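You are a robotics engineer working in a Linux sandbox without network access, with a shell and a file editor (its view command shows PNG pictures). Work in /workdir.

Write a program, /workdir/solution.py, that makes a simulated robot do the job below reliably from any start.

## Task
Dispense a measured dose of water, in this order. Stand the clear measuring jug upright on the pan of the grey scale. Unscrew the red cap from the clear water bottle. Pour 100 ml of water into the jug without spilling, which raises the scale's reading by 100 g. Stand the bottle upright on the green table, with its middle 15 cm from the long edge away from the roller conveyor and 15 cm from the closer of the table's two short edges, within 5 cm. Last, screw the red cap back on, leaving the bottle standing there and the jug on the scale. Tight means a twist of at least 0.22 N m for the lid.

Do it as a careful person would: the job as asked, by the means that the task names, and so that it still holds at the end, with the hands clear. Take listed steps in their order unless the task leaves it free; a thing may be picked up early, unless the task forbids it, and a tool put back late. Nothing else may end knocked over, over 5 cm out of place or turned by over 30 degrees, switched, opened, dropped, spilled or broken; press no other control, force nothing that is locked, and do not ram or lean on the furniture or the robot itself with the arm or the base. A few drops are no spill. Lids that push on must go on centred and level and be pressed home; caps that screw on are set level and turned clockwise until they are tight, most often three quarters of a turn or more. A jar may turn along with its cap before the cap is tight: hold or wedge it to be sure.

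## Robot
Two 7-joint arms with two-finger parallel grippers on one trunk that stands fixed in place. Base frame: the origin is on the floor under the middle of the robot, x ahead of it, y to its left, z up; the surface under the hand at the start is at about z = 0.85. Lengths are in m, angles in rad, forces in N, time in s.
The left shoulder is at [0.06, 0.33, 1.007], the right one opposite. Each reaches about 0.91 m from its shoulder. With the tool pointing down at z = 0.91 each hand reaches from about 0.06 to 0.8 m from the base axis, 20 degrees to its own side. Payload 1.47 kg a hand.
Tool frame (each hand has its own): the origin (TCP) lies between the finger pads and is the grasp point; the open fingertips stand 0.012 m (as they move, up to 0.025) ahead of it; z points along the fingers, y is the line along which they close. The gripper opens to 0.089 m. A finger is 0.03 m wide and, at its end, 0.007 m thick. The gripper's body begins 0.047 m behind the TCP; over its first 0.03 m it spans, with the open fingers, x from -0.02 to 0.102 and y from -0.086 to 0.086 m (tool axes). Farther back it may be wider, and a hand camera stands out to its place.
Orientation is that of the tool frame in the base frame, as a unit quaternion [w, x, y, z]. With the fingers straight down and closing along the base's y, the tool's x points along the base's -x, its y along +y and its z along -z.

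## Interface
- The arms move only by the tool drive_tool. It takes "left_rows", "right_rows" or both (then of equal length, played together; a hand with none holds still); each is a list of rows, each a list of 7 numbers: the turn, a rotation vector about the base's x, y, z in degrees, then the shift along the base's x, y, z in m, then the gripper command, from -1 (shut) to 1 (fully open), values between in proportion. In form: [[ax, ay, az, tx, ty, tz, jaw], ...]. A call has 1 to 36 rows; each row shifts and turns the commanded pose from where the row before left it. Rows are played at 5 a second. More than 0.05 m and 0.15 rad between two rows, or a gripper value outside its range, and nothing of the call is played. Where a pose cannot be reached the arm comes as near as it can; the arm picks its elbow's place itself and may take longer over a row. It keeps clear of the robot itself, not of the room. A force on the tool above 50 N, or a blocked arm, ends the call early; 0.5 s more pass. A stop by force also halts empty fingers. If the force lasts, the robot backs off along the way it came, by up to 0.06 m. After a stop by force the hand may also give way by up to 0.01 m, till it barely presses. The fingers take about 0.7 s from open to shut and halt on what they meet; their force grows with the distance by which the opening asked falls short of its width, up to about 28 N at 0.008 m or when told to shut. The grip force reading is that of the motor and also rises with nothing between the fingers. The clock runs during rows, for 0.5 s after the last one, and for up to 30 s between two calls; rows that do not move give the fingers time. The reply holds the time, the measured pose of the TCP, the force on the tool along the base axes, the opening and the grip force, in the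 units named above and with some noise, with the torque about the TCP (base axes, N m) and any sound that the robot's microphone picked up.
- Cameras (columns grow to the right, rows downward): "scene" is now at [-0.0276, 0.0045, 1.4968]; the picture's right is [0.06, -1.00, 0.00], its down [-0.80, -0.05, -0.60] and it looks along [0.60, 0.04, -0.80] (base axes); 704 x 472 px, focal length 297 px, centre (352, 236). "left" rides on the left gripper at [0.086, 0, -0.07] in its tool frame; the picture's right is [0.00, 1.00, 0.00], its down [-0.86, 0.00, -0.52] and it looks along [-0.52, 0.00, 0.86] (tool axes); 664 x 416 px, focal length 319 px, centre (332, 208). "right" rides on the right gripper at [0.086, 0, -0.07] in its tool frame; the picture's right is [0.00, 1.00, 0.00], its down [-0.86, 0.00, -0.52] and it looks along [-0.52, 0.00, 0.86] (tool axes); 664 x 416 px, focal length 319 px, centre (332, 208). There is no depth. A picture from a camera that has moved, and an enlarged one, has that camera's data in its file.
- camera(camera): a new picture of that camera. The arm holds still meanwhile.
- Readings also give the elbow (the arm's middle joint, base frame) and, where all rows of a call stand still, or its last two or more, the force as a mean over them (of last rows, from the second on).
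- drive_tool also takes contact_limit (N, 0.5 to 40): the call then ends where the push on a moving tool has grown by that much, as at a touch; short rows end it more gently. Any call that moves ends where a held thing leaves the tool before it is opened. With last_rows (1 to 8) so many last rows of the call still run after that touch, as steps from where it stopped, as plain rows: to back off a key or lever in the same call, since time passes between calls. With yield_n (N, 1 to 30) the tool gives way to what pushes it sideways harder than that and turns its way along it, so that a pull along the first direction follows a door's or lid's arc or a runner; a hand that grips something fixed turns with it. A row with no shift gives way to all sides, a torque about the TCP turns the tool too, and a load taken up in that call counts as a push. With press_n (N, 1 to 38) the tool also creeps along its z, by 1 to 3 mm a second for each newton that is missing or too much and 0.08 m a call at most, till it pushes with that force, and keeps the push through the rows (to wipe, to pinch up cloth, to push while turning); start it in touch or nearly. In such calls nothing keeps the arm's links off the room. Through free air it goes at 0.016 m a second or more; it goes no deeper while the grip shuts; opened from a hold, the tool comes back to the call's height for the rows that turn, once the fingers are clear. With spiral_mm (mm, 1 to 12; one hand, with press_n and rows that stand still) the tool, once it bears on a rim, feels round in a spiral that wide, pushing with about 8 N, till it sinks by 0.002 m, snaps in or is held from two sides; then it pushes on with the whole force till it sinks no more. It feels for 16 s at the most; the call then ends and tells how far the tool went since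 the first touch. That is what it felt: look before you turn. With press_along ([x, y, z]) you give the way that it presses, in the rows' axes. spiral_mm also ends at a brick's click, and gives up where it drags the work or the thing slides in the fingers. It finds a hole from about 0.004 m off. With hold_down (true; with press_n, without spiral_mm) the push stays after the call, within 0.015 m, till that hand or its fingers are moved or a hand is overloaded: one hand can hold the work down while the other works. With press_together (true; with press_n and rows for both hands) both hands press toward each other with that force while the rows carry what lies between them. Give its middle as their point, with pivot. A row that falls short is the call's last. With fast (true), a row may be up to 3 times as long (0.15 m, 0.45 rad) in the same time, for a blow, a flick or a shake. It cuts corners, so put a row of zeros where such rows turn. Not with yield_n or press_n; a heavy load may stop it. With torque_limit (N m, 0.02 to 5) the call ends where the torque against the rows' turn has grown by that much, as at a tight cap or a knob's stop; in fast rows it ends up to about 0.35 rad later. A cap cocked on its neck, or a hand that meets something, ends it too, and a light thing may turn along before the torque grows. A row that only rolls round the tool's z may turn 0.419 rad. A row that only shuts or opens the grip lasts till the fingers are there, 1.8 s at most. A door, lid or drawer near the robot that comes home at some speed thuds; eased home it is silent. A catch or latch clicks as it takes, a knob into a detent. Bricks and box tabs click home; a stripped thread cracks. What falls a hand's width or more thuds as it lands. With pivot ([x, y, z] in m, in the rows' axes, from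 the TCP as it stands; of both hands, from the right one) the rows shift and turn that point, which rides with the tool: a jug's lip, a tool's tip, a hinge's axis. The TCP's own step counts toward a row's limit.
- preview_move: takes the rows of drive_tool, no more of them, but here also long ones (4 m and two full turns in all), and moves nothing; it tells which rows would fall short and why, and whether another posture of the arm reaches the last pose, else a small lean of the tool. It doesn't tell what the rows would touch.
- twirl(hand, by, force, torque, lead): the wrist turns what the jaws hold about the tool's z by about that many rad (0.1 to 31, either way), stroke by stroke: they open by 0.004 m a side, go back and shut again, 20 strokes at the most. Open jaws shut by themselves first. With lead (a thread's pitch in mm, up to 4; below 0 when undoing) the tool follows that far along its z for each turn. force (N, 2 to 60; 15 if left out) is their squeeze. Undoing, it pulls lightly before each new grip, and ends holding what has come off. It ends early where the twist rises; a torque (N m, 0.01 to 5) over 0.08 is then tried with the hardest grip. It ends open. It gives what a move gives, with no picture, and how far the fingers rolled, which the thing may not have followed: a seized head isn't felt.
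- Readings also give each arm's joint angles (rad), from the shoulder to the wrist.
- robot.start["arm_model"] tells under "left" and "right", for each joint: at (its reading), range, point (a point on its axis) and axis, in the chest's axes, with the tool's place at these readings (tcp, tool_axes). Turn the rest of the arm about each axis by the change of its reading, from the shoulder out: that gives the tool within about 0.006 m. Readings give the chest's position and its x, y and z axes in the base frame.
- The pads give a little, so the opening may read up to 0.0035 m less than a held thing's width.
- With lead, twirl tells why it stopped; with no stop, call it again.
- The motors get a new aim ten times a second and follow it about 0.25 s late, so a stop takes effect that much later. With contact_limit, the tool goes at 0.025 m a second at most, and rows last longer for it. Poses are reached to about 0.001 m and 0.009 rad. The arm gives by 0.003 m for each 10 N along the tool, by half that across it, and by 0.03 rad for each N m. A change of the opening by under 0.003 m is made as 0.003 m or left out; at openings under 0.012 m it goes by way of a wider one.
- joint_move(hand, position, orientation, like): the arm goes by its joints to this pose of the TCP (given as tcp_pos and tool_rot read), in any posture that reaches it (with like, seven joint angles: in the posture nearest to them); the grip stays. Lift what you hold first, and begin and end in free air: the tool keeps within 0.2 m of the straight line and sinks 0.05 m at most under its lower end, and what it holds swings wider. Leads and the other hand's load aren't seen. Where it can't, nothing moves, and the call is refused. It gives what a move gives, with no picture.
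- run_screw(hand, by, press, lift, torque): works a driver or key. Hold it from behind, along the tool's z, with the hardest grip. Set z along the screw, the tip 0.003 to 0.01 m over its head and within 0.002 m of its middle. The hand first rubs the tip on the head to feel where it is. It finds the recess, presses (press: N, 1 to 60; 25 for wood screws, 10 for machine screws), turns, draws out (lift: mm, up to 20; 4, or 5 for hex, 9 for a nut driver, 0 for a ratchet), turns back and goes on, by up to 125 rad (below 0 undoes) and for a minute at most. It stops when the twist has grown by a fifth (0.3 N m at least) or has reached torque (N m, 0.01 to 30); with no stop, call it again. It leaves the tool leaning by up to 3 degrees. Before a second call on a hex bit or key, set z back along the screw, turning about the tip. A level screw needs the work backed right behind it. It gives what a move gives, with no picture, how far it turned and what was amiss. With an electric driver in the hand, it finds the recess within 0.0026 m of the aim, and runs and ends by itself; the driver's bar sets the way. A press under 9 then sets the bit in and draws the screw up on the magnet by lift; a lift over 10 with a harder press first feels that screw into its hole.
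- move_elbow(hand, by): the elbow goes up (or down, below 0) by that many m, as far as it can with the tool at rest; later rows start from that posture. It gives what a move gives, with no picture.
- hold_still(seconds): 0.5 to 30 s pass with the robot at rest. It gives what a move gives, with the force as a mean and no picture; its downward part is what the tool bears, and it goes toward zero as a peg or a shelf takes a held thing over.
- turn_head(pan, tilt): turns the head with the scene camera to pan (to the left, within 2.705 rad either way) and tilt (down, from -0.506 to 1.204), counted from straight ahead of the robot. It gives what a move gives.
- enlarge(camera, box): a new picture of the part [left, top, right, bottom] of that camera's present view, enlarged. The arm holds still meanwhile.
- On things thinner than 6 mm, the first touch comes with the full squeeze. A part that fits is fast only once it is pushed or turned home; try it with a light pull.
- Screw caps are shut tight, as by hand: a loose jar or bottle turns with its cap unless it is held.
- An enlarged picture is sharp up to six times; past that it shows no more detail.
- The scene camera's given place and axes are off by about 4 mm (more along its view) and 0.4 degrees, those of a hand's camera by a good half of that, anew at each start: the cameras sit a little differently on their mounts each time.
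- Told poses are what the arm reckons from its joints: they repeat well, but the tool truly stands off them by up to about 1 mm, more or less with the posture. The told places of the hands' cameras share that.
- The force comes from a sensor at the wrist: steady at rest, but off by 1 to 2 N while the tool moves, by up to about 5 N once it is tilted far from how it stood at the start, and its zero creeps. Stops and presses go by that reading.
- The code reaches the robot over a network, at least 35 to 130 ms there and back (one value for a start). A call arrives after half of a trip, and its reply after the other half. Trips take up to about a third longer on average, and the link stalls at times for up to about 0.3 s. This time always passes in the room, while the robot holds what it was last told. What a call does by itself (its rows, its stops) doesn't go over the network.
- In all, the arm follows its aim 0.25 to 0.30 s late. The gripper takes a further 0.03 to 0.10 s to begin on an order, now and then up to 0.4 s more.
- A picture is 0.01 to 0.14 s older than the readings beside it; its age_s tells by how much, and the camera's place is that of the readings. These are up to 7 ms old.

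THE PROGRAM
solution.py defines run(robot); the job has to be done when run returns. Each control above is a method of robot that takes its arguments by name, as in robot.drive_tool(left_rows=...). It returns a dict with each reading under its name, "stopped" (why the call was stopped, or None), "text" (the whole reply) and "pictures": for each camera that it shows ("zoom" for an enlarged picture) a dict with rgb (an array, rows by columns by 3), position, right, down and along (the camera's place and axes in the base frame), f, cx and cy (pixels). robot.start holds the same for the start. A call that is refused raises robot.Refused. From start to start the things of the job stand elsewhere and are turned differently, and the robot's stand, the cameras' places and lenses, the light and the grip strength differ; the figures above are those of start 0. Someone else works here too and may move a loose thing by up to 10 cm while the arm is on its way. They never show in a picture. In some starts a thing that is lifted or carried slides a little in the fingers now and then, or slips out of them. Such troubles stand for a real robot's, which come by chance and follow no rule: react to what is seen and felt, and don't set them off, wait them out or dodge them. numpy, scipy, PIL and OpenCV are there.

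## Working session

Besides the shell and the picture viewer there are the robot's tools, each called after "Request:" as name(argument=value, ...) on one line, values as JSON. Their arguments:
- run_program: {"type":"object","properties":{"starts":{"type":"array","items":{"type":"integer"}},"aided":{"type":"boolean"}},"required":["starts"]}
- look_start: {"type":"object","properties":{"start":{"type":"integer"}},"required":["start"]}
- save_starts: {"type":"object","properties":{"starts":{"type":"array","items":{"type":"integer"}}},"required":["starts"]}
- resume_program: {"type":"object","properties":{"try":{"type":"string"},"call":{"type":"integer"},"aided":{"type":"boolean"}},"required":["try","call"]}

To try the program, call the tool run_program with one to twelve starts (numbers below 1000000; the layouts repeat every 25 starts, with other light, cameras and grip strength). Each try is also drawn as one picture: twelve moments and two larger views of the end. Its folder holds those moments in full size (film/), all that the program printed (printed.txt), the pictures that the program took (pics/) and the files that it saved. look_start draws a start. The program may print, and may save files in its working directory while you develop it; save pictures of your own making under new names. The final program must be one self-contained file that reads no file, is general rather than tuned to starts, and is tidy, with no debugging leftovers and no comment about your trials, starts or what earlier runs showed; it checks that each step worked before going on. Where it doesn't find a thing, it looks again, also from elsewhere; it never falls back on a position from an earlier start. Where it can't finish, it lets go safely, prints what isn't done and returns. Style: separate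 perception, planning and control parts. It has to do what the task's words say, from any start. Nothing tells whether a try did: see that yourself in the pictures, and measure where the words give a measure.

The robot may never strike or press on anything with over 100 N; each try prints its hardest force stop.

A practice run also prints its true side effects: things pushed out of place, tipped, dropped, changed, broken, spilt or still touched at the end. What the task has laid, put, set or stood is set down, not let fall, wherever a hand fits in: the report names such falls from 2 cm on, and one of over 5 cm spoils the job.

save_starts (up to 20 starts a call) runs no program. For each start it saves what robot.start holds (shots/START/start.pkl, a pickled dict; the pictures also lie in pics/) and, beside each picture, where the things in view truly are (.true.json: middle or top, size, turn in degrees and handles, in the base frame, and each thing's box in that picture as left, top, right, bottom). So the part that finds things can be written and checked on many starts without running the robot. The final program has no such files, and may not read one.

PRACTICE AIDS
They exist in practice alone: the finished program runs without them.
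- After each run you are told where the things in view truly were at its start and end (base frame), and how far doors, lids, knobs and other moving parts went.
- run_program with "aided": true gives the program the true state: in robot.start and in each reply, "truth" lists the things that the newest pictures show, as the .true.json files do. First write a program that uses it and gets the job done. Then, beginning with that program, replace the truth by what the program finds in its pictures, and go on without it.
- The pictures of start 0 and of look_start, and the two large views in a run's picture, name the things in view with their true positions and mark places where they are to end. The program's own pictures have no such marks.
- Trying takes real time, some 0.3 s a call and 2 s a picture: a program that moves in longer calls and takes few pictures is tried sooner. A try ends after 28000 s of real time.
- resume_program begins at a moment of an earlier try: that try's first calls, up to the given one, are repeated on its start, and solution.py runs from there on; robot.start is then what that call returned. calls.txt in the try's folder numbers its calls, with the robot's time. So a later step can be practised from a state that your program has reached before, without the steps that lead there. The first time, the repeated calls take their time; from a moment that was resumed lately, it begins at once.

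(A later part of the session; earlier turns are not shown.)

```bash
cd /workdir; cat dev/parts/30_rig.py dev/parts/31_lookout.py
```

```text
# ======================================================================================
# Control
# ======================================================================================

HEAD_TILT = 0.85
PICTURE_SECONDS = 0.1           # a picture comes without the time; it takes about this long


class Camera:
    """One of the robot's cameras; carrier gives the pose of the tool that it rides on."""

    def __init__(self, rig, name, carrier=lambda: standing((0.0, 0.0), 0.0)):
        self.rig, self.name, self.carrier = rig, name, carrier
        self.correction = np.zeros(3)       # of its told place, in the carrier's frame
        picture = rig.readings["pictures"][name]
        self.gains = white_balance(View(picture))
        self.remember(picture)

    def view_of(self, picture):
        view = View(picture, self.gains)
        view.position += self.carrier().R @ self.correction
        return view

    def remember(self, picture):
        view = self.view_of(picture)
        self.mounted = view.moved(self.carrier().inverse())
        return view

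    def correct(self, error):
        """Allow for things having been seen off their true places by this much."""
        self.correction -= self.carrier().R.T @ error

    def look(self):
        return self.remember(self.rig.call("camera", camera=self.name)["pictures"][self.name])

    def zoom(self, centre, reach):
        """An enlarged view of all that lies within reach of a point, as far as it is in view."""
        view = self.mounted.moved(self.carrier())
        pixels = reach * view.f / max(float(view.depth(centre)), reach)
        low = np.clip(view.project(centre) - pixels, 0, view.size)
        high = np.clip(view.project(centre) + pixels + 1, 0, view.size)
        if (high - low).min() < 16:
            return self.look()
        reply = self.rig.call("enlarge", camera=self.name, box=[int(v) for v in (*low, *high)])
        return self.view_of(reply["pictures"]["zoom"])


class Hand:
    """An arm with its gripper and camera."""

    WIDTHS = {"jug": (0.002, 0.016), "bottle": (0.066, 0.08), "cap": (0.03, 0.039)}

    def __init__(self, rig, side):
        self.rig, self.side = rig, side
        chest = Pose(np.array(rig.readings["chest position"], float),
                     np.array(rig.readings["chest axes"], float).T)
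        self.arm = ArmModel(rig.readings["arm_model"][side], chest)
        self.camera = Camera(rig, side, lambda: self.pose)
        self.jaw = 1.0
        self.gripped = None     # the thing that the fingers were last shut on
        self.aim = None         # the commanded pose, where it is known

    def reading(self, name):
        return np.array(self.rig.readings[f"{self.side}_{name}"], float)

    @property
    def pose(self):
        rotation = Rotation.from_quat(np.roll(self.reading("tool_rot"), -1))
        return Pose(self.reading("tcp_pos"), rotation.as_matrix())

    @property
    def joints(self):
        return self.reading("joint angles")

    @property
    def width(self):
        return float(self.reading("grip_width"))

    @property
    def load(self):
        """The gripped thing, as long as the opening shows that it is still there."""
        low, high = self.WIDTHS.get(self.gripped, (0.0, 0.0))
        return self.gripped if low < self.width < high else None

    def check_load(self):
        if self.gripped != self.load:
            lost, self.gripped = self.gripped, None
            raise Setback(f"the {self.side} hand doesn't hold the {lost}")

    def borne_force(self):
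        """The downward force on the resting tool."""
        self.rig.wait(1.5)
        return -float(self.reading("ft_force")[2])

    def drive(self, rows, **options):
        rows = [[float(value) for value in (*row, self.jaw)] for row in rows]
        return self.rig.call("drive_tool", **{f"{self.side}_rows": rows}, **options)["stopped"]

    def move(self, waypoints, step=0.03, turn_step=0.14, touch=None):
        """Go straight through the waypoints.  With touch, in N, stop at a contact and say so."""
        poses, self.aim = [self.aim or self.pose], None
        poses += in_steps(poses + list(waypoints), step, turn_step)
        rows = [np.r_[np.degrees(rotation_vector(b.R @ a.R.T)), b.p - a.p]
                for a, b in zip(poses, poses[1:])]
        options = {"contact_limit": touch} if touch else {}
        for first in range(0, len(rows), 36):
            stopped = self.drive(rows[first:first + 36], **options)
            self.check_load()
            if stopped and touch and "as much as was asked" in stopped:
                return True
            if stopped:
                raise Setback(f"the {self.side} hand was {stopped}")
        distance, angle = self.pose.gap(poses[-1])
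        if distance > 0.008 or angle > 0.08:
            raise Setback(f"the {self.side} hand fell short of its aim")
        self.aim = poses[-1]
        return False

    def feel_to(self, pose, step=0.005):
        """Go slowly to a pose that should be free to reach."""
        if self.move([pose], step=step, touch=4.0):
            raise Setback(f"the {self.side} hand met something")

    def settle_at(self, pose):
        """Go to a pose, and take out the error that is left once the arm is at rest."""
        self.move([pose])
        for _ in range(2):
            self.rig.wait(0.5)
            distance, angle = self.pose.gap(pose)
            if distance < 0.0004 and angle < 0.006:
                return
            self.aim = None
            self.move([pose])

    def jump(self, pose, joints):
        """Go by the joints to a pose in free air."""
        quaternion, self.aim = np.roll(Rotation.from_matrix(pose.R).as_quat(), 1), None
        stopped = self.rig.call("joint_move", hand=self.side, position=pose.p.tolist(),
                                orientation=quaternion.tolist(), like=joints.tolist())["stopped"]
        if stopped:
            raise Setback(f"the {self.side} arm was {stopped}")
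        self.rig.wait(0.5)
        self.check_load()

    def open(self, opening=FULL_OPENING):
        self.jaw, self.gripped = 2.0 * min(opening / FULL_OPENING, 1.0) - 1.0, None
        self.drive(np.zeros((3, 6)))

    def grip(self, thing):
        self.jaw, self.gripped = -1.0, thing
        self.drive(np.zeros((4, 6)))
        self.check_load()

    def twirl(self, **options):
        self.aim, self.gripped = None, None
        stopped = self.rig.call("twirl", hand=self.side, **options)["stopped"] or ""
        self.jaw = -1.0 if "still held" in stopped else 2.0 * self.width / FULL_OPENING - 1.0
        return stopped

    def unwind(self):
        """Roll the tool until the wrist's last joint is near the middle of its range."""
        pose, roll = self.pose, -self.joints[6]
        self.move([pose.turned(pose.R[:, 2], share * roll, pose.p) for share in (0.5, 1.0)])

    def park(self):
        """Go from the cruising height to the side, out of the head's view."""
        side = self.arm.side
        pose = Pose(np.array([0.28, 0.46 * side, 1.27]), tool_rotation(side * np.pi / 2, np.pi / 2))
        if self.pose.gap(pose)[0] > 0.01:
            self.jump(pose, self.arm.posture(pose))


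class Rig:
    """The robot, with its latest readings."""

    def __init__(self, robot):
        self.robot, self.readings = robot, dict(robot.start)
        self.head = Camera(self, "scene")
        self.hands = {side: Hand(self, side) for side in ("left", "right")}
        self.head_pan = None
        self.time = 0.0

    def call(self, control, **arguments):
        try:
            reply = getattr(self.robot, control)(**arguments)
        except self.robot.Refused as refusal:
            raise Setback(f"{control} was refused: {refusal}") from refusal
        self.readings.update(reply)
        self.time = reply.get("time_s", self.time + PICTURE_SECONDS)
        return reply

    def wait(self, seconds):
        self.call("hold_still", seconds=seconds)

    def turn_head(self, pan):
        if pan != self.head_pan:
            self.call("turn_head", pan=pan, tilt=HEAD_TILT)
            self.head_pan = pan
            self.head.look()


class Lookout:
    """Keeps the scene up to date, looking again and from elsewhere where need be."""

    SURE_JUG, SURE_SCALE = 0.5, 0.42       # the least match of an outline that is believed

    def __init__(self, rig):
        self.rig = rig
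        self.scene = Scene(self.search("table", lambda camera: find_table(camera.look())))

    def search(self, name, see):
        """What see makes of the head's view; failing that, of other views."""
        for pan in (0.0, 0.3, -0.3):
            self.rig.turn_head(pan)
            found = see(self.rig.head)
            if found is not None:
                return found
        for hand in self.rig.hands.values():
            if hand.load is None and hand.pose.p[2] > CRUISE_Z:
                side = hand.arm.side
                pose = Pose(np.array([0.36, 0.1 * side, 1.35]), tool_rotation(-0.4 * side, 0.7))
                hand.jump(pose, hand.arm.posture(pose))
                found = see(hand.camera)
                hand.park()
                if found is not None:
                    return found
        raise JobError(f"the {name} is nowhere to be seen")

    def see_scale(self, camera):
        if self.scene.scale:
            near = self.scene.scale.p
            found = find_scale([camera.zoom(near, 0.14)], square_around(near, 0.02))
            if found.quality > self.SURE_SCALE:
                return found.pose
        near = find_scale([camera.look()], self.scene.work_area).pose.p
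        found = find_scale([camera.zoom(near, 0.14)], square_around(near, 0.02))
        return found.pose if found.quality > self.SURE_SCALE else None

    def see_jug_near(self, camera, jug, reach):
        view = camera.zoom(jug.apply(JUG_HEIGHT / 2 * UP), 0.11 + reach)
        found = refind_jug([view], jug, reach)
        z = self.scene.level_at(found.pose.p)
        if found.pose.tilt < 0.5 and abs(z - found.pose.p[2]) > 0.005:
            found = find_upright_jug([view], square_around(found.pose.p, 0.03), z)
        return found.pose if found.quality > self.SURE_JUG else None

    def see_jug(self, camera):
        found = self.scene.jug and self.see_jug_near(camera, self.scene.jug, 0.03)
        if found:
            return found
        (front, back), (right, left) = self.scene.work_area
        for y in (left - 0.24, right + 0.2):
            centre = np.array([(front + back) / 2, y, TABLE_Z + 0.05])
            views, area = [camera.zoom(centre, 0.25)], ((front, back), (y - 0.24, y + 0.24))
            guesses = [find_upright_jug(views, area, TABLE_Z), find_lying_jug(views, area)]
            best = max(guesses, key=lambda guess: guess.quality)
            found = self.see_jug_near(camera, best.pose, 0.03)
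            if found:
                return found
        return None

    def see_bottle(self, camera):
        scene = self.scene
        if scene.bottle:
            view = camera.zoom(scene.bottle.p + CAP_SEAT * UP, 0.14)
            foot = find_bottle(view, square_around(scene.bottle.p, 0.14), scene.capped)
            if foot is not None:
                return standing(foot, TABLE_Z)
        foot = find_bottle(camera.look(), scene.work_area, scene.capped)
        return None if foot is None else standing(foot, TABLE_Z)

    def update(self, *names):
        for name in names:
            setattr(self.scene, name, self.search(name, getattr(self, f"see_{name}")))

    def confirm(self, name):
        """Raise a setback if the head sees a thing away from where it was."""
        seen = getattr(self, f"see_{name}")(self.rig.head)
        if seen and flat_distance(seen.p, getattr(self.scene, name).p) > 0.02:
            setattr(self.scene, name, seen)
            raise Setback(f"the {name} has been moved")
```

```bash
cd /workdir; cat dev/parts/11_red.py; cat dev/ed.py dev/build.sh dev/resume.py dev/x3.py dev/devlog.py
```

```text
# ---- Red parts: the cap, and the band that it leaves on the neck ---------------------

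def turned_shape(profile):
    """Points all over a shape of revolution, from its pairs of height and radius."""
    return np.concatenate([circle(radius, z, 72) for z, radius in profile])


CAP_SHAPE = turned_shape(CAP_PROFILE)
BAND_SHAPE = turned_shape(BAND_PROFILE)
CAPPED_SHAPE = np.r_[CAP_SHAPE + CAP_SEAT * UP, BAND_SHAPE]
COMPASS = circle(1.0, 0.0, 48)[:, :2]


def red_patches(view):
    """The pixels of each connected red patch, without the dim glow that it casts."""
    r, g, b = cv2.GaussianBlur(view.rgb, (0, 0), 0.7).transpose(2, 0, 1)
    excess = r - np.maximum(g, b) - np.abs(g - b)
    mask = (excess > 0.17 * (r + 25.0)).astype(np.uint8)
    count, labels, stats, _ = cv2.connectedComponentsWithStats(mask)
    patches = []
    for label in range(1, count):
        left, top, width, height, area = stats[label]
        if area >= 8:
            rows, columns = np.nonzero(labels[top:top + height, left:left + width] == label)
            strength = excess[rows + top, columns + left]
            pixels = np.c_[columns + left, rows + top].astype(float)
            patches.append(pixels[strength > 0.5 * np.median(strength)])
    return patches


def pixels_near(view, patches, point, reach):
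    """All patches whose middle lies within reach, in m, of a point's place in the view."""
    limit = reach * view.f / max(float(view.depth(point)), 0.02)
    near = [patch for patch in patches
            if np.linalg.norm(patch.mean(axis=0) - view.project(point)) < limit]
    return np.concatenate(near + [np.zeros((0, 2))])


def border_misfit(view, pixels, centre, directions=COMPASS):
    """A function of a convex shape's points: how much further than a patch they reach.

    It gives a value for each direction, in units of what a good fit may leave.
    """
    metres = float(view.depth(centre)) / view.f
    reach = (pixels @ directions.T).max(axis=0) + 0.3
    weight = metres / (0.0005 + 0.6 * metres)
    return lambda points: weight * ((view.project(points) @ directions.T).max(axis=0) - reach)


def robust_fit(misfit, start):
    """The values that leave the least misfit; None unless most of it is under one."""
    start = least_squares(misfit, start, x_scale="jac", max_nfev=20).x
    result = least_squares(misfit, start, loss="cauchy", f_scale=0.5, x_scale="jac", max_nfev=40)
    return result.x if np.percentile(np.abs(result.fun), 70) < 1.0 else None


def fit_on_level(view, pixels, shape, z, directions=COMPASS):
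    """The origin of a shape that stands at height z; None if the patch isn't that shape."""
    middle = shape.mean(axis=0)
    guess = view.on_level(pixels.mean(axis=0), z + middle[2])
    misfit = border_misfit(view, pixels, guess, directions)
    found = robust_fit(lambda place: misfit(shape - middle + place), guess)
    if found is None:
        return None
    on_level = view.on_level(view.project(found), z + middle[2])
    size_ratio = view.depth(found) / view.depth(on_level)
    return on_level - middle if abs(size_ratio - 1.0) < 0.15 else None


def inside(area, place):
    return area[0][0] < place[0] < area[0][1] and area[1][0] < place[1] < area[1][1]


def find_bottle(view, area, capped):
    """The bottle's foot, found by its cap or by the band on its open neck; None if unseen."""
    shape = CAPPED_SHAPE if capped else BAND_SHAPE
    level = TABLE_Z + shape[:, 2].mean()
    patches = []
    for patch in sorted(red_patches(view), key=len, reverse=True):
        middle = view.on_level(patch.mean(axis=0), level)
        depth = float(view.depth(middle))
        is_thin = len(patch) < (0.022 * view.f / depth) ** 2
        if depth > 0.04 and (capped or is_thin):
            patches.append((patch, middle))
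    for _, middle in [(patch, middle) for patch, middle in patches if inside(area, middle)][:12]:
        pixels = pixels_near(view, [patch for patch, _ in patches], middle, 0.026)
        downward = unit(view.project(middle - 0.01 * UP) - view.project(middle))
        unhidden = COMPASS if capped else COMPASS[COMPASS @ downward > -0.15]
        foot = fit_on_level(view, pixels, shape, TABLE_Z, unhidden) if len(pixels) > 20 else None
        if foot is not None:
            return foot
    return None


def find_held_cap(views, tool, expected):
    """The cap's frame in the tool's, from views that look at it from different sides.

    Between the pads it can only have slid and turned in their plane.  None if it isn't seen.
    """
    middle = (tool @ expected).apply(CAP_SHAPE.mean(axis=0))
    misfits = []
    for view in views:
        patches = [patch for patch in red_patches(view) if len(pixels_near(view, [patch], middle, 0.025))]
        if not patches:
            return None
        misfits.append(border_misfit(view, max(patches, key=len), middle))

    def slid(values):
        return expected.turned((0.0, 1.0, 0.0), values[3], expected.p).shifted(values[:3])

    def misfit(values):
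        points = (tool @ slid(values)).apply(CAP_SHAPE)
        return np.concatenate([each(points) for each in misfits])

    values = robust_fit(misfit, np.zeros(4))
    return None if values is None else slid(values * [1.0, 0.0, 1.0, 1.0])


def cap_rise(view, foot):
    """How far the cap on a bottle stands over its shut height; None if it isn't there, level."""
    middle = foot + CAPPED_SHAPE.mean(axis=0)
    pixels = pixels_near(view, red_patches(view), middle, 0.035)
    if len(pixels) < 20:
        return None
    misfit = border_misfit(view, pixels, middle)

    def shape(values):
        return foot + [*values[:2], 0.0] + np.r_[CAP_SHAPE + (CAP_SEAT + values[2]) * UP, BAND_SHAPE]

    values = robust_fit(lambda values: misfit(shape(values)), np.zeros(3))
    return None if values is None else float(values[2])
def edit(p):
    global s,path
    path='/workdir/dev/parts/'+p; s=open(path).read()
def done(): open(path,'w').write(s)
def rep(a,b,new):
    global s
    i=s.index(a); j=s.index(b,i) if b else len(s); s=s[:i]+new+s[j:]
def sub(a,b):
    global s
    assert a in s, a
    s=s.replace(a,b)
#!/bin/bash
# build.sh [dev]
cd /workdir; cat dev/parts/*.py > solution.py; [ "$1" = dev ] && cat dev/devlog.py >> solution.py
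python -m py_compile solution.py && wc -l solution.py

import pickle
def resumed(robot, start):
    real = robot.start
    class Fake:
        def __getattr__(s, n): return getattr(robot, n)
    f = Fake(); f.start = pickle.load(open(f"/workdir/shots/{start}/start.pkl", "rb"))
    job = Job(f); job.rig.readings.update(real); return job

def run(robot):
    job = resumed(robot, 18); rig, R = job.rig, job.right
    R.jaw = -1.0; job.left.jaw = -1.0
    foot = np.array([0.435, -0.2, 0.85])
    rig.head_pan = 0.0; rig.head.look()
    job.hover(foot, 0.06)
    for h in (-90, -25, 20, 65):
        R.move([over_cap(foot, np.radians(h), 0.06)]); rig.wait(0.5)
        rig.head.zoom(R.pose.p - 0.045 * UP, 0.07)
    R.camera.zoom(foot + CAP_SEAT * UP, 0.07)


# ---- dev logging (not in the final file)
import functools, traceback
np.set_printoptions(precision=4, suppress=True, linewidth=200)
_LOG = open("log.txt", "w", buffering=1)
_N = [0]
_TR = {}
def _fmt(x):
    if isinstance(x, Sighting): return f"S({_fmt(x.pose)} q={x.quality:.2f})"
    if isinstance(x, Pose): return f"P({x.p} z{x.R[:,2].round(2)} yaw {np.degrees(x.yaw):.0f} tilt {np.degrees(x.tilt):.0f})"
    if isinstance(x, tuple): return "(" + ", ".join(map(_fmt, x)) + ")"
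    return str(x)[:200]
_call = Rig.call
def _logged(self, control, **a):
    _N[0] += 1
    try: r = _call(self, control, **a)
    except Setback as e:
        print(_N[0], control, "REFUSED", e, file=_LOG); raise
    side = a.get("hand") or ("left" if "left_rows" in a else "right" if "right_rows" in a else None)
    line = f"{_N[0]} t={r.get('time_s')} {control} " + " ".join(f"{k}={len(v) if k.endswith('rows') else v}" for k, v in a.items() if k not in ("position", "orientation", "like"))
    if side: line += f" | {r[side+'_tcp_pos']} q{[round(x,1) for x in r[side+'_joint angles']]} F{r[side+'_ft_force']} T{r[side+'_ft_torque']} w{r[side+'_grip_width']}"
    if control == "hold_still": line += f" L F{r['left_ft_force']} T{r['left_ft_torque']} R F{r['right_ft_force']}"
    ex = {k: v for k, v in r.items() if not k.startswith(("left", "right", "chest", "head", "truth", "pictures", "text", "time")) and v}
    if ex: line += f" {ex}"
    print(line, file=_LOG)
    t = r.get("truth")
    if t:
        if isinstance(t, dict): t = t.get("things", t)
        for x in t:
            v = (x.get("centre") or x.get("top"), x.get("yaw"), x.get("tilt"))
            short = {"measuring jug": "jug", "deionised water bottle": "bottle", "lid": "cap", "kitchen scale pan": "pan"}.get(x["name"])
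            if short and v[0][0] < 0.85 and _TR.get(x["name"]) != v:
                _TR[x["name"]] = v
                held = [h for h in self.hands.values() if h.load == short]
                extra = f" INHAND {held[0].pose.inverse().apply(np.array(v[0], float)).round(4)}" if held else ""
                print("      truth", short, *v, extra, file=_LOG)
    return r
Rig.call = _logged
def _wrap(f, name):
    @functools.wraps(f)
    def g(*a, **k):
        r = f(*a, **k); print("   ", name, "->", _fmt(r), file=_LOG); return r
    return g
for _n in "find_table find_scale find_upright_jug find_lying_jug refit_pinched_jug find_bottle cap_rise find_held_cap read_display".split() + globals().get("_MORE", []):
    if _n in globals(): globals()[_n] = _wrap(globals()[_n], _n)
def _step(f, name):
    @functools.wraps(f)
    def g(*a, **k):
        print("==", name, file=_LOG)
        try: r = f(*a, **k)
        except Exception as e:
            print("== exception in", name, repr(e), file=_LOG); raise
        if r is not None: print("==", name, "->", _fmt(r), file=_LOG)
        return r
    return g
for _n, _f in list(vars(Job).items()):
    if callable(_f) and not _n.startswith("_") and _n not in ("read_scale", "tip_to", "see_neck", "attempt"): setattr(Job, _n, _step(_f, _n))
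_dinit = Doser.__init__
def _d2(self, *a):
    _dinit(self, *a); print("    doser", a, np.degrees(self.tilt), file=_LOG)
Doser.__init__ = _d2
_nt = Job.tip_to
def _nt2(self, tilt):
    _nt(self, tilt); print(f"    tilt {np.degrees(tilt):.2f} {np.degrees((self.left.pose @ self.bottle_grip.inverse()).tilt):.2f}", file=_LOG)
Job.tip_to = _nt2
```

```bash
cd /workdir; cat dev/parts/20_planning.py
```

```text
# ======================================================================================
# Planning
# ======================================================================================

CRUISE_Z = 1.17                 # a hand above this height clears all that is on the table
JUG_LIFT, BOTTLE_LIFT = 0.04, 0.025     # how high they are carried over the table
FULL_OPENING = 0.089
PINCH_OPENING, PINCH_STANDOFF = 0.042, 0.06     # at the jug's rim
BOTTLE_GRIP_HEIGHT, BOTTLE_GRIP_PITCH = 0.115, np.radians(6.0)
CAP_GRIP_HEIGHT = 0.030         # of the TCP over the cap's lower edge
SIGHTING_HEIGHT = 0.06          # of the right hand over its place on the shut cap


def tool_rotation(heading, pitch, roll=0.0):
    """Fingers towards a heading and pitched down; without roll the camera is on top."""
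    along = np.cos(pitch) * heading_vector(heading) - np.sin(pitch) * UP
    camera_side = np.sin(pitch) * heading_vector(heading) + np.cos(pitch) * UP
    return np.c_[camera_side, np.cross(along, camera_side), along] @ turn(UP, roll)


def backed_off(tool, distance):
    return tool.shifted(-distance * tool.R[:, 2])


def in_steps(waypoints, step, turn_step):
    """The poses after the first along straight moves between waypoints, in small steps."""
    poses = []
    for start, end in zip(waypoints, waypoints[1:]):
        distance, angle = start.gap(end)
        count = int(np.ceil(max(distance / step, angle / turn_step, 1.0)))
        poses += [start.towards(end, (k + 1) / count) for k in range(count)]
    return poses


# ---- Arms and obstacles --------------------------------------------------------------

class ArmModel:
    """One arm's kinematics, as the robot tells them."""

    JOINT_MARGIN, WRIST_REACH = 0.15, 0.638
    SEEDS = [(0.5, 0.0, 0.0, 1.5, 0.0, 1.3, roll) for roll in (0.0, 2.0, -2.0)]
    SIDEWAYS_SEEDS = [(1.1, -0.4, -0.1, 2.2, -1.7, 0.8, -1.4)]

    def __init__(self, model, chest):
        self.readings = np.array(model["at"], float)
        self.limits = np.array(model["range"], float) + [self.JOINT_MARGIN, -self.JOINT_MARGIN]
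        self.points = chest.apply(model["point"])
        self.axes = unit(np.array(model["axis"], float)) @ chest.R.T
        tool_axes = Rotation.from_matrix(np.array(model["tool_axes"]).T).as_matrix()
        self.tool = chest @ Pose(np.array(model["tcp"], float), tool_axes)
        self.shoulder = self.points[0]
        self.side = float(np.sign(self.shoulder[1]))
        other_shoulder = standing(self.shoulder * [1.0, -1.0, 1.0], 0.0)
        self.rest_of_robot = [Solid(chest, (-0.5, -0.2, -1.0), (-0.11, 0.2, 0.7)),
                              cylinder(other_shoulder, 0.12, 0.0, 1.4)]

    def forward(self, joints):
        """The tool's pose, and a point and the axis of each joint."""
        moved, points, axes = Pose(np.zeros(3), np.eye(3)), [], []
        for point, axis, angle in zip(self.points, self.axes, joints - self.readings):
            points.append(moved.p + moved.R @ point)
            axes.append(moved.R @ axis)
            moved = moved.turned(axes[-1], angle, points[-1])
        return moved @ self.tool, np.array(points), np.array(axes)

    def inverse(self, target, seed, iterations=12):
        """Joint angles near a seed that reach a pose with ease; None if there are none."""
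        joints = np.array(seed, float)
        for _ in range(iterations):
            tool, points, axes = self.forward(joints)
            error = np.r_[target.p - tool.p, 0.3 * rotation_vector(target.R @ tool.R.T)]
            if np.linalg.norm(error) < 0.001:
                stretch = np.linalg.norm(points[5] - self.shoulder)
                return joints if stretch < self.WRIST_REACH else None
            jacobian = np.r_[np.cross(axes, tool.p - points).T, 0.3 * axes.T]
            change = jacobian.T @ np.linalg.solve(jacobian @ jacobian.T + 1e-4 * np.eye(6), error)
            joints = np.clip(joints + change / max(1.0, np.abs(change).max() / 0.4), *self.limits.T)
        return None

    def posture(self, target, seeds=None):
        for seed in seeds or self.SEEDS:
            joints = self.inverse(target, seed, iterations=40)
            if joints is not None:
                return joints
        return None

    def follow(self, joints, poses):
        """The joint angles at each of a row of close poses; None if one is out of reach."""
        postures = []
        for pose in poses:
            joints = self.inverse(pose, joints)
            if joints is None:
                return None
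            postures.append(joints)
        return postures

    def spheres(self, postures):
        """Rows of x, y, z and radius that cover the forearm in each posture."""
        shares = np.linspace(0.0, 1.0, 7)[:, None]
        joints = [self.forward(posture)[1] for posture in postures]
        centres = np.concatenate([at[3] + shares * (at[5] - at[3]) for at in joints])
        return np.c_[centres, np.full(len(centres), 0.06)]


def hand_spheres(tools, opening):
    """Rows of x, y, z and radius that cover the hand and its camera at each tool pose."""
    half = opening / 2
    rows = [(0, 0, -0.11, 0.045), (0, 0, -0.15, 0.042), (0, 0, -0.19, 0.045),
            (0, 0, -0.24, 0.05), (-0.045, 0, -0.12, 0.026), (0.05, 0, -0.09, 0.025),
            (0.092, 0, -0.08, 0.022)]
    for side in (1, -1):
        rows += [(0, side * (half + 0.003), 0.005, 0.017), (0, side * (half + 0.01), -0.03, 0.018),
                 (0, side * (half + 0.021), -0.065, 0.024), (0, side * 0.025, -0.072, 0.026)]
    return placed_spheres(tools, np.array(rows))


def placed_spheres(poses, spheres):
    return np.concatenate([np.c_[pose.apply(spheres[:, :3]), spheres[:, 3]] for pose in poses])


def as_spheres(points, radius):
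    return np.c_[points, np.full(len(points), radius)]


JUG_SPHERES = as_spheres(np.r_[
    turned_shape([(z, JUG_FOOT_RADIUS + JUG_FLARE * z) for z in (0.0, 0.07, JUG_HEIGHT)])[::4],
    [(HANDLE_REACH, 0.0, z) for z in (0.04, 0.08, 0.125)], [(-0.07, 0.0, JUG_HEIGHT)]], 0.004)
BOTTLE_SPHERES = as_spheres(turned_shape(
    [(z, np.interp(z, *BOTTLE_PROFILE.T)) for z in np.linspace(0, BOTTLE_HEIGHT, 10)])[::6], 0.002)


@dataclass
class Solid:
    """A box, or a cylinder about z, between two corners in a frame."""
    frame: Pose
    low: tuple
    high: tuple
    is_round: bool = False

    def distance(self, points):
        middle, half = np.add(self.high, self.low) / 2, np.subtract(self.high, self.low) / 2
        beyond = np.abs(self.frame.inverse().apply(points) - middle)
        if self.is_round:
            beyond = np.c_[np.hypot(beyond[:, 0], beyond[:, 1]), beyond[:, 2]]
            half = half[1:]
        beyond = beyond - half
        return np.linalg.norm(np.maximum(beyond, 0), axis=1) + np.minimum(beyond.max(axis=1), 0)


def cylinder(frame, radius, low, high):
    return Solid(frame, (-radius, -radius, low), (radius, radius, high), is_round=True)


def clearance(spheres, solids):
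    return min(float((solid.distance(spheres[:, :3]) - spheres[:, 3]).min()) for solid in solids)


def passing_cost(gap):
    """The cost of passing something at a distance; infinite where it would touch."""
    return np.inf if gap < 0.004 else 60.0 * max(0.0, 0.035 - gap)


def crowding(spheres, solids):
    return sum(passing_cost(clearance(spheres, [solid])) for solid in solids)


@dataclass
class Scene:
    """Where things were last seen."""
    table: Pose
    scale: Pose = None
    jug: Pose = None
    bottle: Pose = None
    capped: bool = True

    @property
    def work_area(self):
        x, y, _ = self.table.p
        return (x - 0.01, x + WORK_DEPTH), (y - 0.01, y + WORK_WIDTH)

    @property
    def pan(self):
        return self.scale.apply(PAN_CENTRE)

    @property
    def goal(self):
        return self.table.apply([GOAL_INSET, GOAL_INSET, 0.0])

    @property
    def jug_is_on_pan(self):
        return self.jug.tilt < 0.1 and flat_distance(self.jug.p, self.pan) < 0.025

    @property
    def bottle_is_in_place(self):
        return flat_distance(self.bottle.p, self.goal) < 0.035

    def level_at(self, place):
        """The height of what a thing stands on there: the scale or the table."""
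        over_scale = self.scale_solid().distance([[place[0], place[1], TABLE_Z + 0.01]])[0] < 0
        return self.pan[2] if over_scale else TABLE_Z

    def equipment(self):
        return [Solid(self.table, low, high) for low, high in EQUIPMENT_ZONES]

    def scale_solid(self):
        x, y, _ = np.array(SCALE_SIZE) / 2
        return Solid(self.scale, (-x, -y, 0.0), (x, y, 0.021))

    def surfaces(self):
        return [Solid(self.table, (0.0, 0.0, -0.8), (1.0, 2.0, 0.0)),
                Solid(self.table, *CLUTTER_ZONE), self.scale_solid()]

    def jug_solids(self):
        return [cylinder(self.jug, JUG_RIM_RADIUS, 0.0, JUG_HEIGHT),
                Solid(self.jug, (-0.072, -0.012, 0.125), (0.0, 0.012, JUG_HEIGHT)),
                Solid(self.jug, (0.0, -0.011, 0.035), (HANDLE_REACH + 0.006, 0.011, 0.137))]

    def bottle_solids(self):
        return [cylinder(self.bottle, BOTTLE_RADIUS, 0.0, 0.19),
                cylinder(self.bottle, 0.025, 0.19, CAP_SEAT + CAP_LENGTH)]


@dataclass
class Route:
    """Waypoints of a tool, with the joint angles at the first and the last."""
    waypoints: list
    first_joints: np.ndarray
    last_joints: np.ndarray
    cost: float

    def backwards(self):
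        return Route(self.waypoints[::-1], self.last_joints, self.first_joints, self.cost)


def checked_route(arm, joints, waypoints, opening, solids):
    """The route from the given joint angles on; None where it is blocked or out of reach."""
    poses = [waypoints[0]] + in_steps(waypoints, 0.03, 0.2)
    cost = crowding(hand_spheres(poses, opening), solids)
    postures = arm.follow(joints, poses) if np.isfinite(cost) else None
    if postures is None:
        return None
    cost += crowding(arm.spheres(postures), solids + arm.rest_of_robot)
    return Route(waypoints, postures[0], postures[-1], cost) if np.isfinite(cost) else None


def cheapest(candidates, patience=4):
    """The cheapest of the first few candidates that exist; None if none does."""
    found = itertools.islice((item for item in candidates if item is not None), patience)
    return min(found, key=lambda item: item.cost, default=None)


def exit_waypoints(arm, tool, distance, opening, pull):
    """From a grasp back along the fingers, then up, and by pull towards the shoulder."""
    clear = backed_off(tool, distance)
    spheres = hand_spheres([clear], opening)
    rise = max(0.0, CRUISE_Z - (spheres[:, 2] - spheres[:, 3]).min()) * UP
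    inward = unit((arm.shoulder - clear.p) * [1.0, 1.0, 0.0])
    return [tool, clear, clear.shifted(rise + pull * inward)]


def way_out(arm, joints, tool, distance, opening, solids):
    """A route from a grasp to the cruising height; None if there is none."""
    exits = (exit_waypoints(arm, tool, distance, opening, pull) for pull in (0, 0.05, 0.1, -0.05))
    return cheapest((checked_route(arm, joints, way, opening, solids) for way in exits), 1)


def detours(start, end):
    """Polylines from one place to another, the shorter ones first."""
    across = heading_vector(heading_of(end - start) + np.pi / 2)
    yield [start, end]
    for offset in (0.05, -0.05, 0.1, -0.1, 0.16, -0.16):
        for share in (0.5, 0.1, 0.9):
            yield [start, start + share * (end - start) + offset * across, end]


@dataclass
class Load:
    """A carried thing: its spheres, the opening that holds it and the height to carry it at."""
    spheres: np.ndarray
    opening: float
    lift: float

    @property
    def middle(self):
        return self.spheres[:, 2].max() / 2 * UP


JUG_LOAD = Load(JUG_SPHERES, PINCH_OPENING, JUG_LIFT)
BOTTLE_LOAD = Load(BOTTLE_SPHERES, 2 * BOTTLE_RADIUS, BOTTLE_LIFT)


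def carried_poses(load, start, end, line):
    """A load's poses from start to end, its middle along a line, low over the table."""
    lengths = np.r_[0.0, np.cumsum([flat_distance(a, b) + 1e-6 for a, b in zip(line, line[1:])])]
    poses = []
    for share in np.union1d(np.linspace(0.0, 1.0, 9), lengths / lengths[-1]):
        rotation = start.towards(end, share).R
        place = [np.interp(share * lengths[-1], lengths, axis) for axis in np.transpose(line)]
        foot = np.array(place) - rotation @ load.middle
        foot[2] = TABLE_Z + load.lift - (load.spheres[:, :3] @ rotation[2]).min()
        poses.append(Pose(foot, rotation))
    return poses


def carry_route(arm, joints, load, grip, start, end, surfaces, obstacles):
    """The tool's route that lifts a load, takes it round obstacles and holds it over end."""
    near = min(0.02, clearance(placed_spheres([start, end], load.spheres), obstacles) - 0.002)

    def along(line):
        poses = carried_poses(load, start, end, line)
        gap = clearance(placed_spheres(poses, load.spheres), obstacles)
        route = gap > near and checked_route(arm, joints, [pose @ grip for pose in [start] + poses],
                                             load.opening, surfaces + obstacles)
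        if not route:
            return None
        route.cost += passing_cost(max(gap, 0.005)) + 2.0 * sum(map(flat_distance, line, line[1:]))
        return route

    return cheapest(map(along, detours(start.apply(load.middle), end.apply(load.middle))))


# ---- The jug -------------------------------------------------------------------------

def jug_pinch(azimuth, lean, facing):
    """The tool's pose in the jug's frame with one finger inside the wall and one outside.

    The camera looks round the rim one way or the other, and the hand leans back from it.
    """
    outward = heading_vector(azimuth)
    height = JUG_HEIGHT - np.interp(lean, np.radians([25, 40, 55]), [0.023, 0.012, 0.002])
    place = (JUG_FOOT_RADIUS + JUG_FLARE * height - 0.001) * outward + height * UP
    flare = turn(heading_vector(azimuth + np.pi / 2), np.arctan(JUG_FLARE))
    return Pose(place, flare @ tool_rotation(azimuth + facing * np.pi / 2, np.pi / 2 - lean))


def places_on_pan(arm, scene, grip):
    """Poses of the jug on the pan that keep its handle off the display and the pouring side.

    Those come first at which the hand points away from its shoulder.
    """
    yaws = scene.scale.yaw + np.radians(np.r_[np.arange(60, 121, 15), np.arange(-135, -59, 15)])
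    reach = heading_of(scene.pan - arm.shoulder)
    yaws = sorted(yaws, key=lambda yaw: abs(wrap(yaw + grip.yaw - reach)))
    return [standing(scene.pan, scene.pan[2], yaw) for yaw in yaws[:5]]


def places_on_table(arm, scene, grip):
    """Free poses near a lying jug to stand it up in, the hand pointing away from its shoulder."""
    solids = [scene.scale_solid(), Solid(scene.table, *CLUTTER_ZONE)]
    solids += scene.equipment() + scene.bottle_solids()
    middle = scene.jug.apply(JUG_LOAD.middle)
    places = [middle] + [middle + shift for radius in (0.05, 0.1) for shift in circle(radius, 0, 8)]
    places = [place for place in places if scene.table.inverse().apply(place)[:2].min() > 0.08]
    poses = [standing(place, TABLE_Z, heading_of(place - arm.shoulder) - grip.yaw + swing)
             for place in places for swing in (0.0, 0.6, -0.6)]
    return [pose for pose in poses
            if clearance(placed_spheres([pose], JUG_SPHERES), solids) > 0.03][:9]


def jug_delivery(arm, joints, scene, grip):
    """The route that holds the gripped jug over the pan; one that lay, upright over the table."""
    surfaces, obstacles = scene.surfaces(), scene.equipment() + scene.bottle_solids()

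    def to(end):
        down = arm.posture(end @ grip)
        if down is None or not way_out(arm, down, end @ grip, PINCH_STANDOFF, PINCH_OPENING,
                                       obstacles):
            return None
        route = carry_route(arm, joints, JUG_LOAD, grip, scene.jug, end, surfaces, obstacles)
        if route:
            route.cost += 0.2 * scene.jug.gap(end)[1]
        return route

    places = places_on_pan if scene.jug.tilt < 0.5 else places_on_table
    return cheapest(map(to, places(arm, scene, grip)), patience=2)


@dataclass
class JugGrasp:
    side: str
    grip: Pose
    approach: Route
    cost: float


def plan_jug_grasp(arms, scene):
    """A pinch on the jug's rim, clear of spout and handle, from which it can be delivered."""
    solids = scene.surfaces() + scene.equipment() + scene.bottle_solids()
    leans = np.radians([10, 25, 40] if scene.jug.tilt < 0.5 else [25, 40, 55])
    options = []
    for side, degrees, way, lean, facing in itertools.product(
            arms, range(45, 136, 15), (1, -1), leans, (1, -1)):
        grip = jug_pinch(way * np.radians(degrees), lean, facing)
        tool = scene.jug @ grip
        spheres = hand_spheres([tool, backed_off(tool, PINCH_STANDOFF)], PINCH_OPENING)
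        wrist = backed_off(tool, 0.25).p - arms[side].shoulder
        swing = abs(wrap(tool.yaw - heading_of(wrist)))
        cost = (crowding(spheres, solids) + 4.0 * abs(np.linalg.norm(wrist) - 0.45)
                + 0.3 * swing + abs(lean - np.radians(22)) + 0.002 * abs(degrees - 90)
                + 3.0 * max(0.0, tool.R[2, 2] + 0.7))
        if np.isfinite(cost):
            options.append((cost, side, grip))

    def grasp(option):
        cost, side, grip = option
        arm, tool = arms[side], scene.jug @ grip
        joints = arm.posture(tool)
        leave = joints is not None and way_out(arm, joints, tool, PINCH_STANDOFF, PINCH_OPENING,
                                               solids)
        carry = leave and jug_delivery(arm, joints, scene, grip)
        if not carry:
            return None
        return JugGrasp(side, grip, leave.backwards(), cost + leave.cost + carry.cost)

    return cheapest(map(grasp, sorted(options, key=lambda option: option[0])))


# ---- The bottle ----------------------------------------------------------------------

# The tool in the frame of the held bottle, whose x is the way that the fingers point.  The
# camera hangs below, which leaves the room over the cap to the other hand.
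BOTTLE_GRIP = Pose(BOTTLE_GRIP_HEIGHT * UP, tool_rotation(0.0, BOTTLE_GRIP_PITCH, np.pi))
LIP = np.array([0.0, MOUTH_RADIUS, BOTTLE_HEIGHT])      # the bottle is tipped to its left
BOTTLE_STANDOFF = 0.10
MAX_TILT = np.radians(104.0)
POURER_SPHERES = np.r_[hand_spheres([BOTTLE_GRIP], 2 * BOTTLE_RADIUS), BOTTLE_SPHERES,
                       [(0.0, np.interp(z, *BOTTLE_PROFILE.T), z, 0.0)
                        for z in np.linspace(0.0, BOTTLE_HEIGHT, 120)]]


def plan_bottle_grasp(arm, scene):
    """The approach to a grasp round the bottle's body.

    It begins in a roomy place, where the arm can take up the posture that pouring needs.
    """
    solids = scene.surfaces() + scene.equipment() + scene.jug_solids()
    reach = heading_of(scene.bottle.p - arm.shoulder)
    ready = standing((0.45, 0.0), CRUISE_Z, np.radians(-10.0)) @ BOTTLE_GRIP
    joints = arm.posture(ready, arm.SIDEWAYS_SEEDS)

    def approach(degrees, standoff):
        tool = standing(scene.bottle.p, TABLE_Z, reach + np.radians(degrees)) @ BOTTLE_GRIP
        way = [ready] + exit_waypoints(arm, tool, standoff, FULL_OPENING, 0.0)[::-1]
        route = checked_route(arm, joints, way, FULL_OPENING, solids)
        if route:
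            route.cost += 0.005 * abs(degrees - 30)
        return route

    return cheapest(approach(degrees, standoff) for standoff in (BOTTLE_STANDOFF, 0.07)
                    for degrees in (30, 40, 22, 50, 60, 70, 14, 80, 90, 5))


def bottle_route(arm, joints, scene, grip, start, end):
    """The route that carries the upright bottle to a pose over end."""
    return carry_route(arm, joints, BOTTLE_LOAD, grip, start, end, scene.surfaces(),
                       scene.equipment() + scene.jug_solids() + [scene.scale_solid()])


def plan_bottle_return(arm, joints, scene, grip, bottle):
    """The route that holds the bottle over its place, with room left to take the hand away."""
    reach = heading_of(scene.goal - arm.shoulder)

    def at_heading(degrees):
        end = standing(scene.goal, TABLE_Z, reach + np.radians(degrees))
        route = bottle_route(arm, joints, scene, grip, bottle, end)
        leave = route and way_out(arm, route.last_joints, route.waypoints[-1], BOTTLE_STANDOFF,
                                  FULL_OPENING, scene.jug_solids())
        return route if leave else None

    return cheapest(map(at_heading, (30, 22, 40, 14, 50)), patience=1)


def pouring_pose(jug, heading, tilt):
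    """The bottle's pose at a tilt: its lip comes in over the jug, the rest clears the rim."""
    rotation = turn(UP, heading) @ turn((-1.0, 0.0, 0.0), tilt)
    past_rim = np.interp(tilt, np.radians([0.0, 55.0]), [-0.11, 0.04])
    lip = (past_rim - JUG_RIM_RADIUS) * heading_vector(heading + np.pi / 2)
    spheres = placed_spheres([Pose(lip - rotation @ LIP, rotation)], POURER_SPHERES)
    undersides = spheres[:, 2] - spheres[:, 3]
    beside = np.hypot(spheres[:, 0], spheres[:, 1]) - spheres[:, 3] - JUG_RIM_RADIUS - 0.014
    over_jug = jug.p[2] + JUG_HEIGHT + 0.016 - (undersides + 4.0 * np.maximum(beside, 0.0)).min()
    over_table = TABLE_Z + BOTTLE_LIFT + 0.02 * min(1.0, tilt / 0.3) - undersides.min()
    return Pose(np.r_[jug.p[:2], max(over_jug, over_table)] + lip - rotation @ LIP, rotation)


def tilting_path(jug, heading, grip, start, end):
    count = 1 + int(np.ceil(abs(end - start) / np.radians(3.0)))
    return [pouring_pose(jug, heading, tilt) @ grip for tilt in np.linspace(start, end, count)]


def plan_pour(arm, joints, scene, grip, bottle):
    """The heading to pour at, and the route that takes the bottle beside the jug."""
    solids = scene.surfaces() + scene.equipment() + scene.jug_solids()
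    reach = heading_of(scene.jug.p - arm.shoulder)
    for degrees in (14, 22, 6, 30, 38, -2):
        heading = reach + np.radians(degrees)
        route = bottle_route(arm, joints, scene, grip, bottle, pouring_pose(scene.jug, heading, 0))
        tilting = tilting_path(scene.jug, heading, grip, 0.0, MAX_TILT)
        if route and checked_route(arm, route.last_joints, tilting, 2 * BOTTLE_RADIUS, solids):
            return heading, route
    return None


def water_kept(tilts):
    """The grams of water that stay in the bottle at each tilt."""
    step = 0.002
    x, y, z = np.meshgrid(*[np.arange(-0.039, 0.04, step)] * 2, np.arange(0.003, BOTTLE_HEIGHT, step))
    within = np.hypot(x, y) < np.interp(z, *BOTTLE_PROFILE.T) - 0.001
    y, z = y[within] - LIP[1], z[within] - LIP[2]
    return np.array([np.clip(0.5 + (y * np.sin(tilt) - z * np.cos(tilt)) / step, 0, 1).sum()
                     for tilt in tilts]) * step ** 3 * 1e6


# The tool in the frame of the cap, whose origin is the middle of its lower edge.
CAP_GRIP = Pose(CAP_GRIP_HEIGHT * UP, tool_rotation(0.0, np.pi / 2))


def over_neck(foot, heading, height, grip=CAP_GRIP):
    """The tool's pose that has the cap level, at a height over its seat on the bottle."""
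    return standing(foot, foot[2] + CAP_SEAT + height, heading) @ grip


def free_place(scene):
    """A pose on the table, on the right hand's side, as far as can be from the things."""
    places = scene.table.apply(level_grid((0.08, 0.3), (0.06, 0.3), 0.03, 0.0).reshape(-1, 3))
    solids = scene.jug_solids() + scene.bottle_solids() + [scene.scale_solid()]
    room = np.min([solid.distance(places + 0.01 * UP) for solid in solids], axis=0)
    return standing(places[np.argmax(room)], TABLE_Z)


def reading_poses(arm, scene, mount):
    """Tool poses, with joint angles, from which the hand's camera sees display and jug."""
    for back, aside, height, heading in ((0.12, 0.02, 0.5, 40), (0.18, 0.04, 0.5, 40),
                                         (0.05, 0.05, 0.48, 40), (0.22, 0.0, 0.5, 30)):
        rotation = tool_rotation(np.radians(heading), np.radians(55.0))
        camera = scene.scale.apply(np.add(PAN_CENTRE, (aside, back, height)))
        tool = Pose(camera - rotation @ mount, rotation)
        joints = arm.posture(tool)
        if joints is not None:
            yield tool, joints
```

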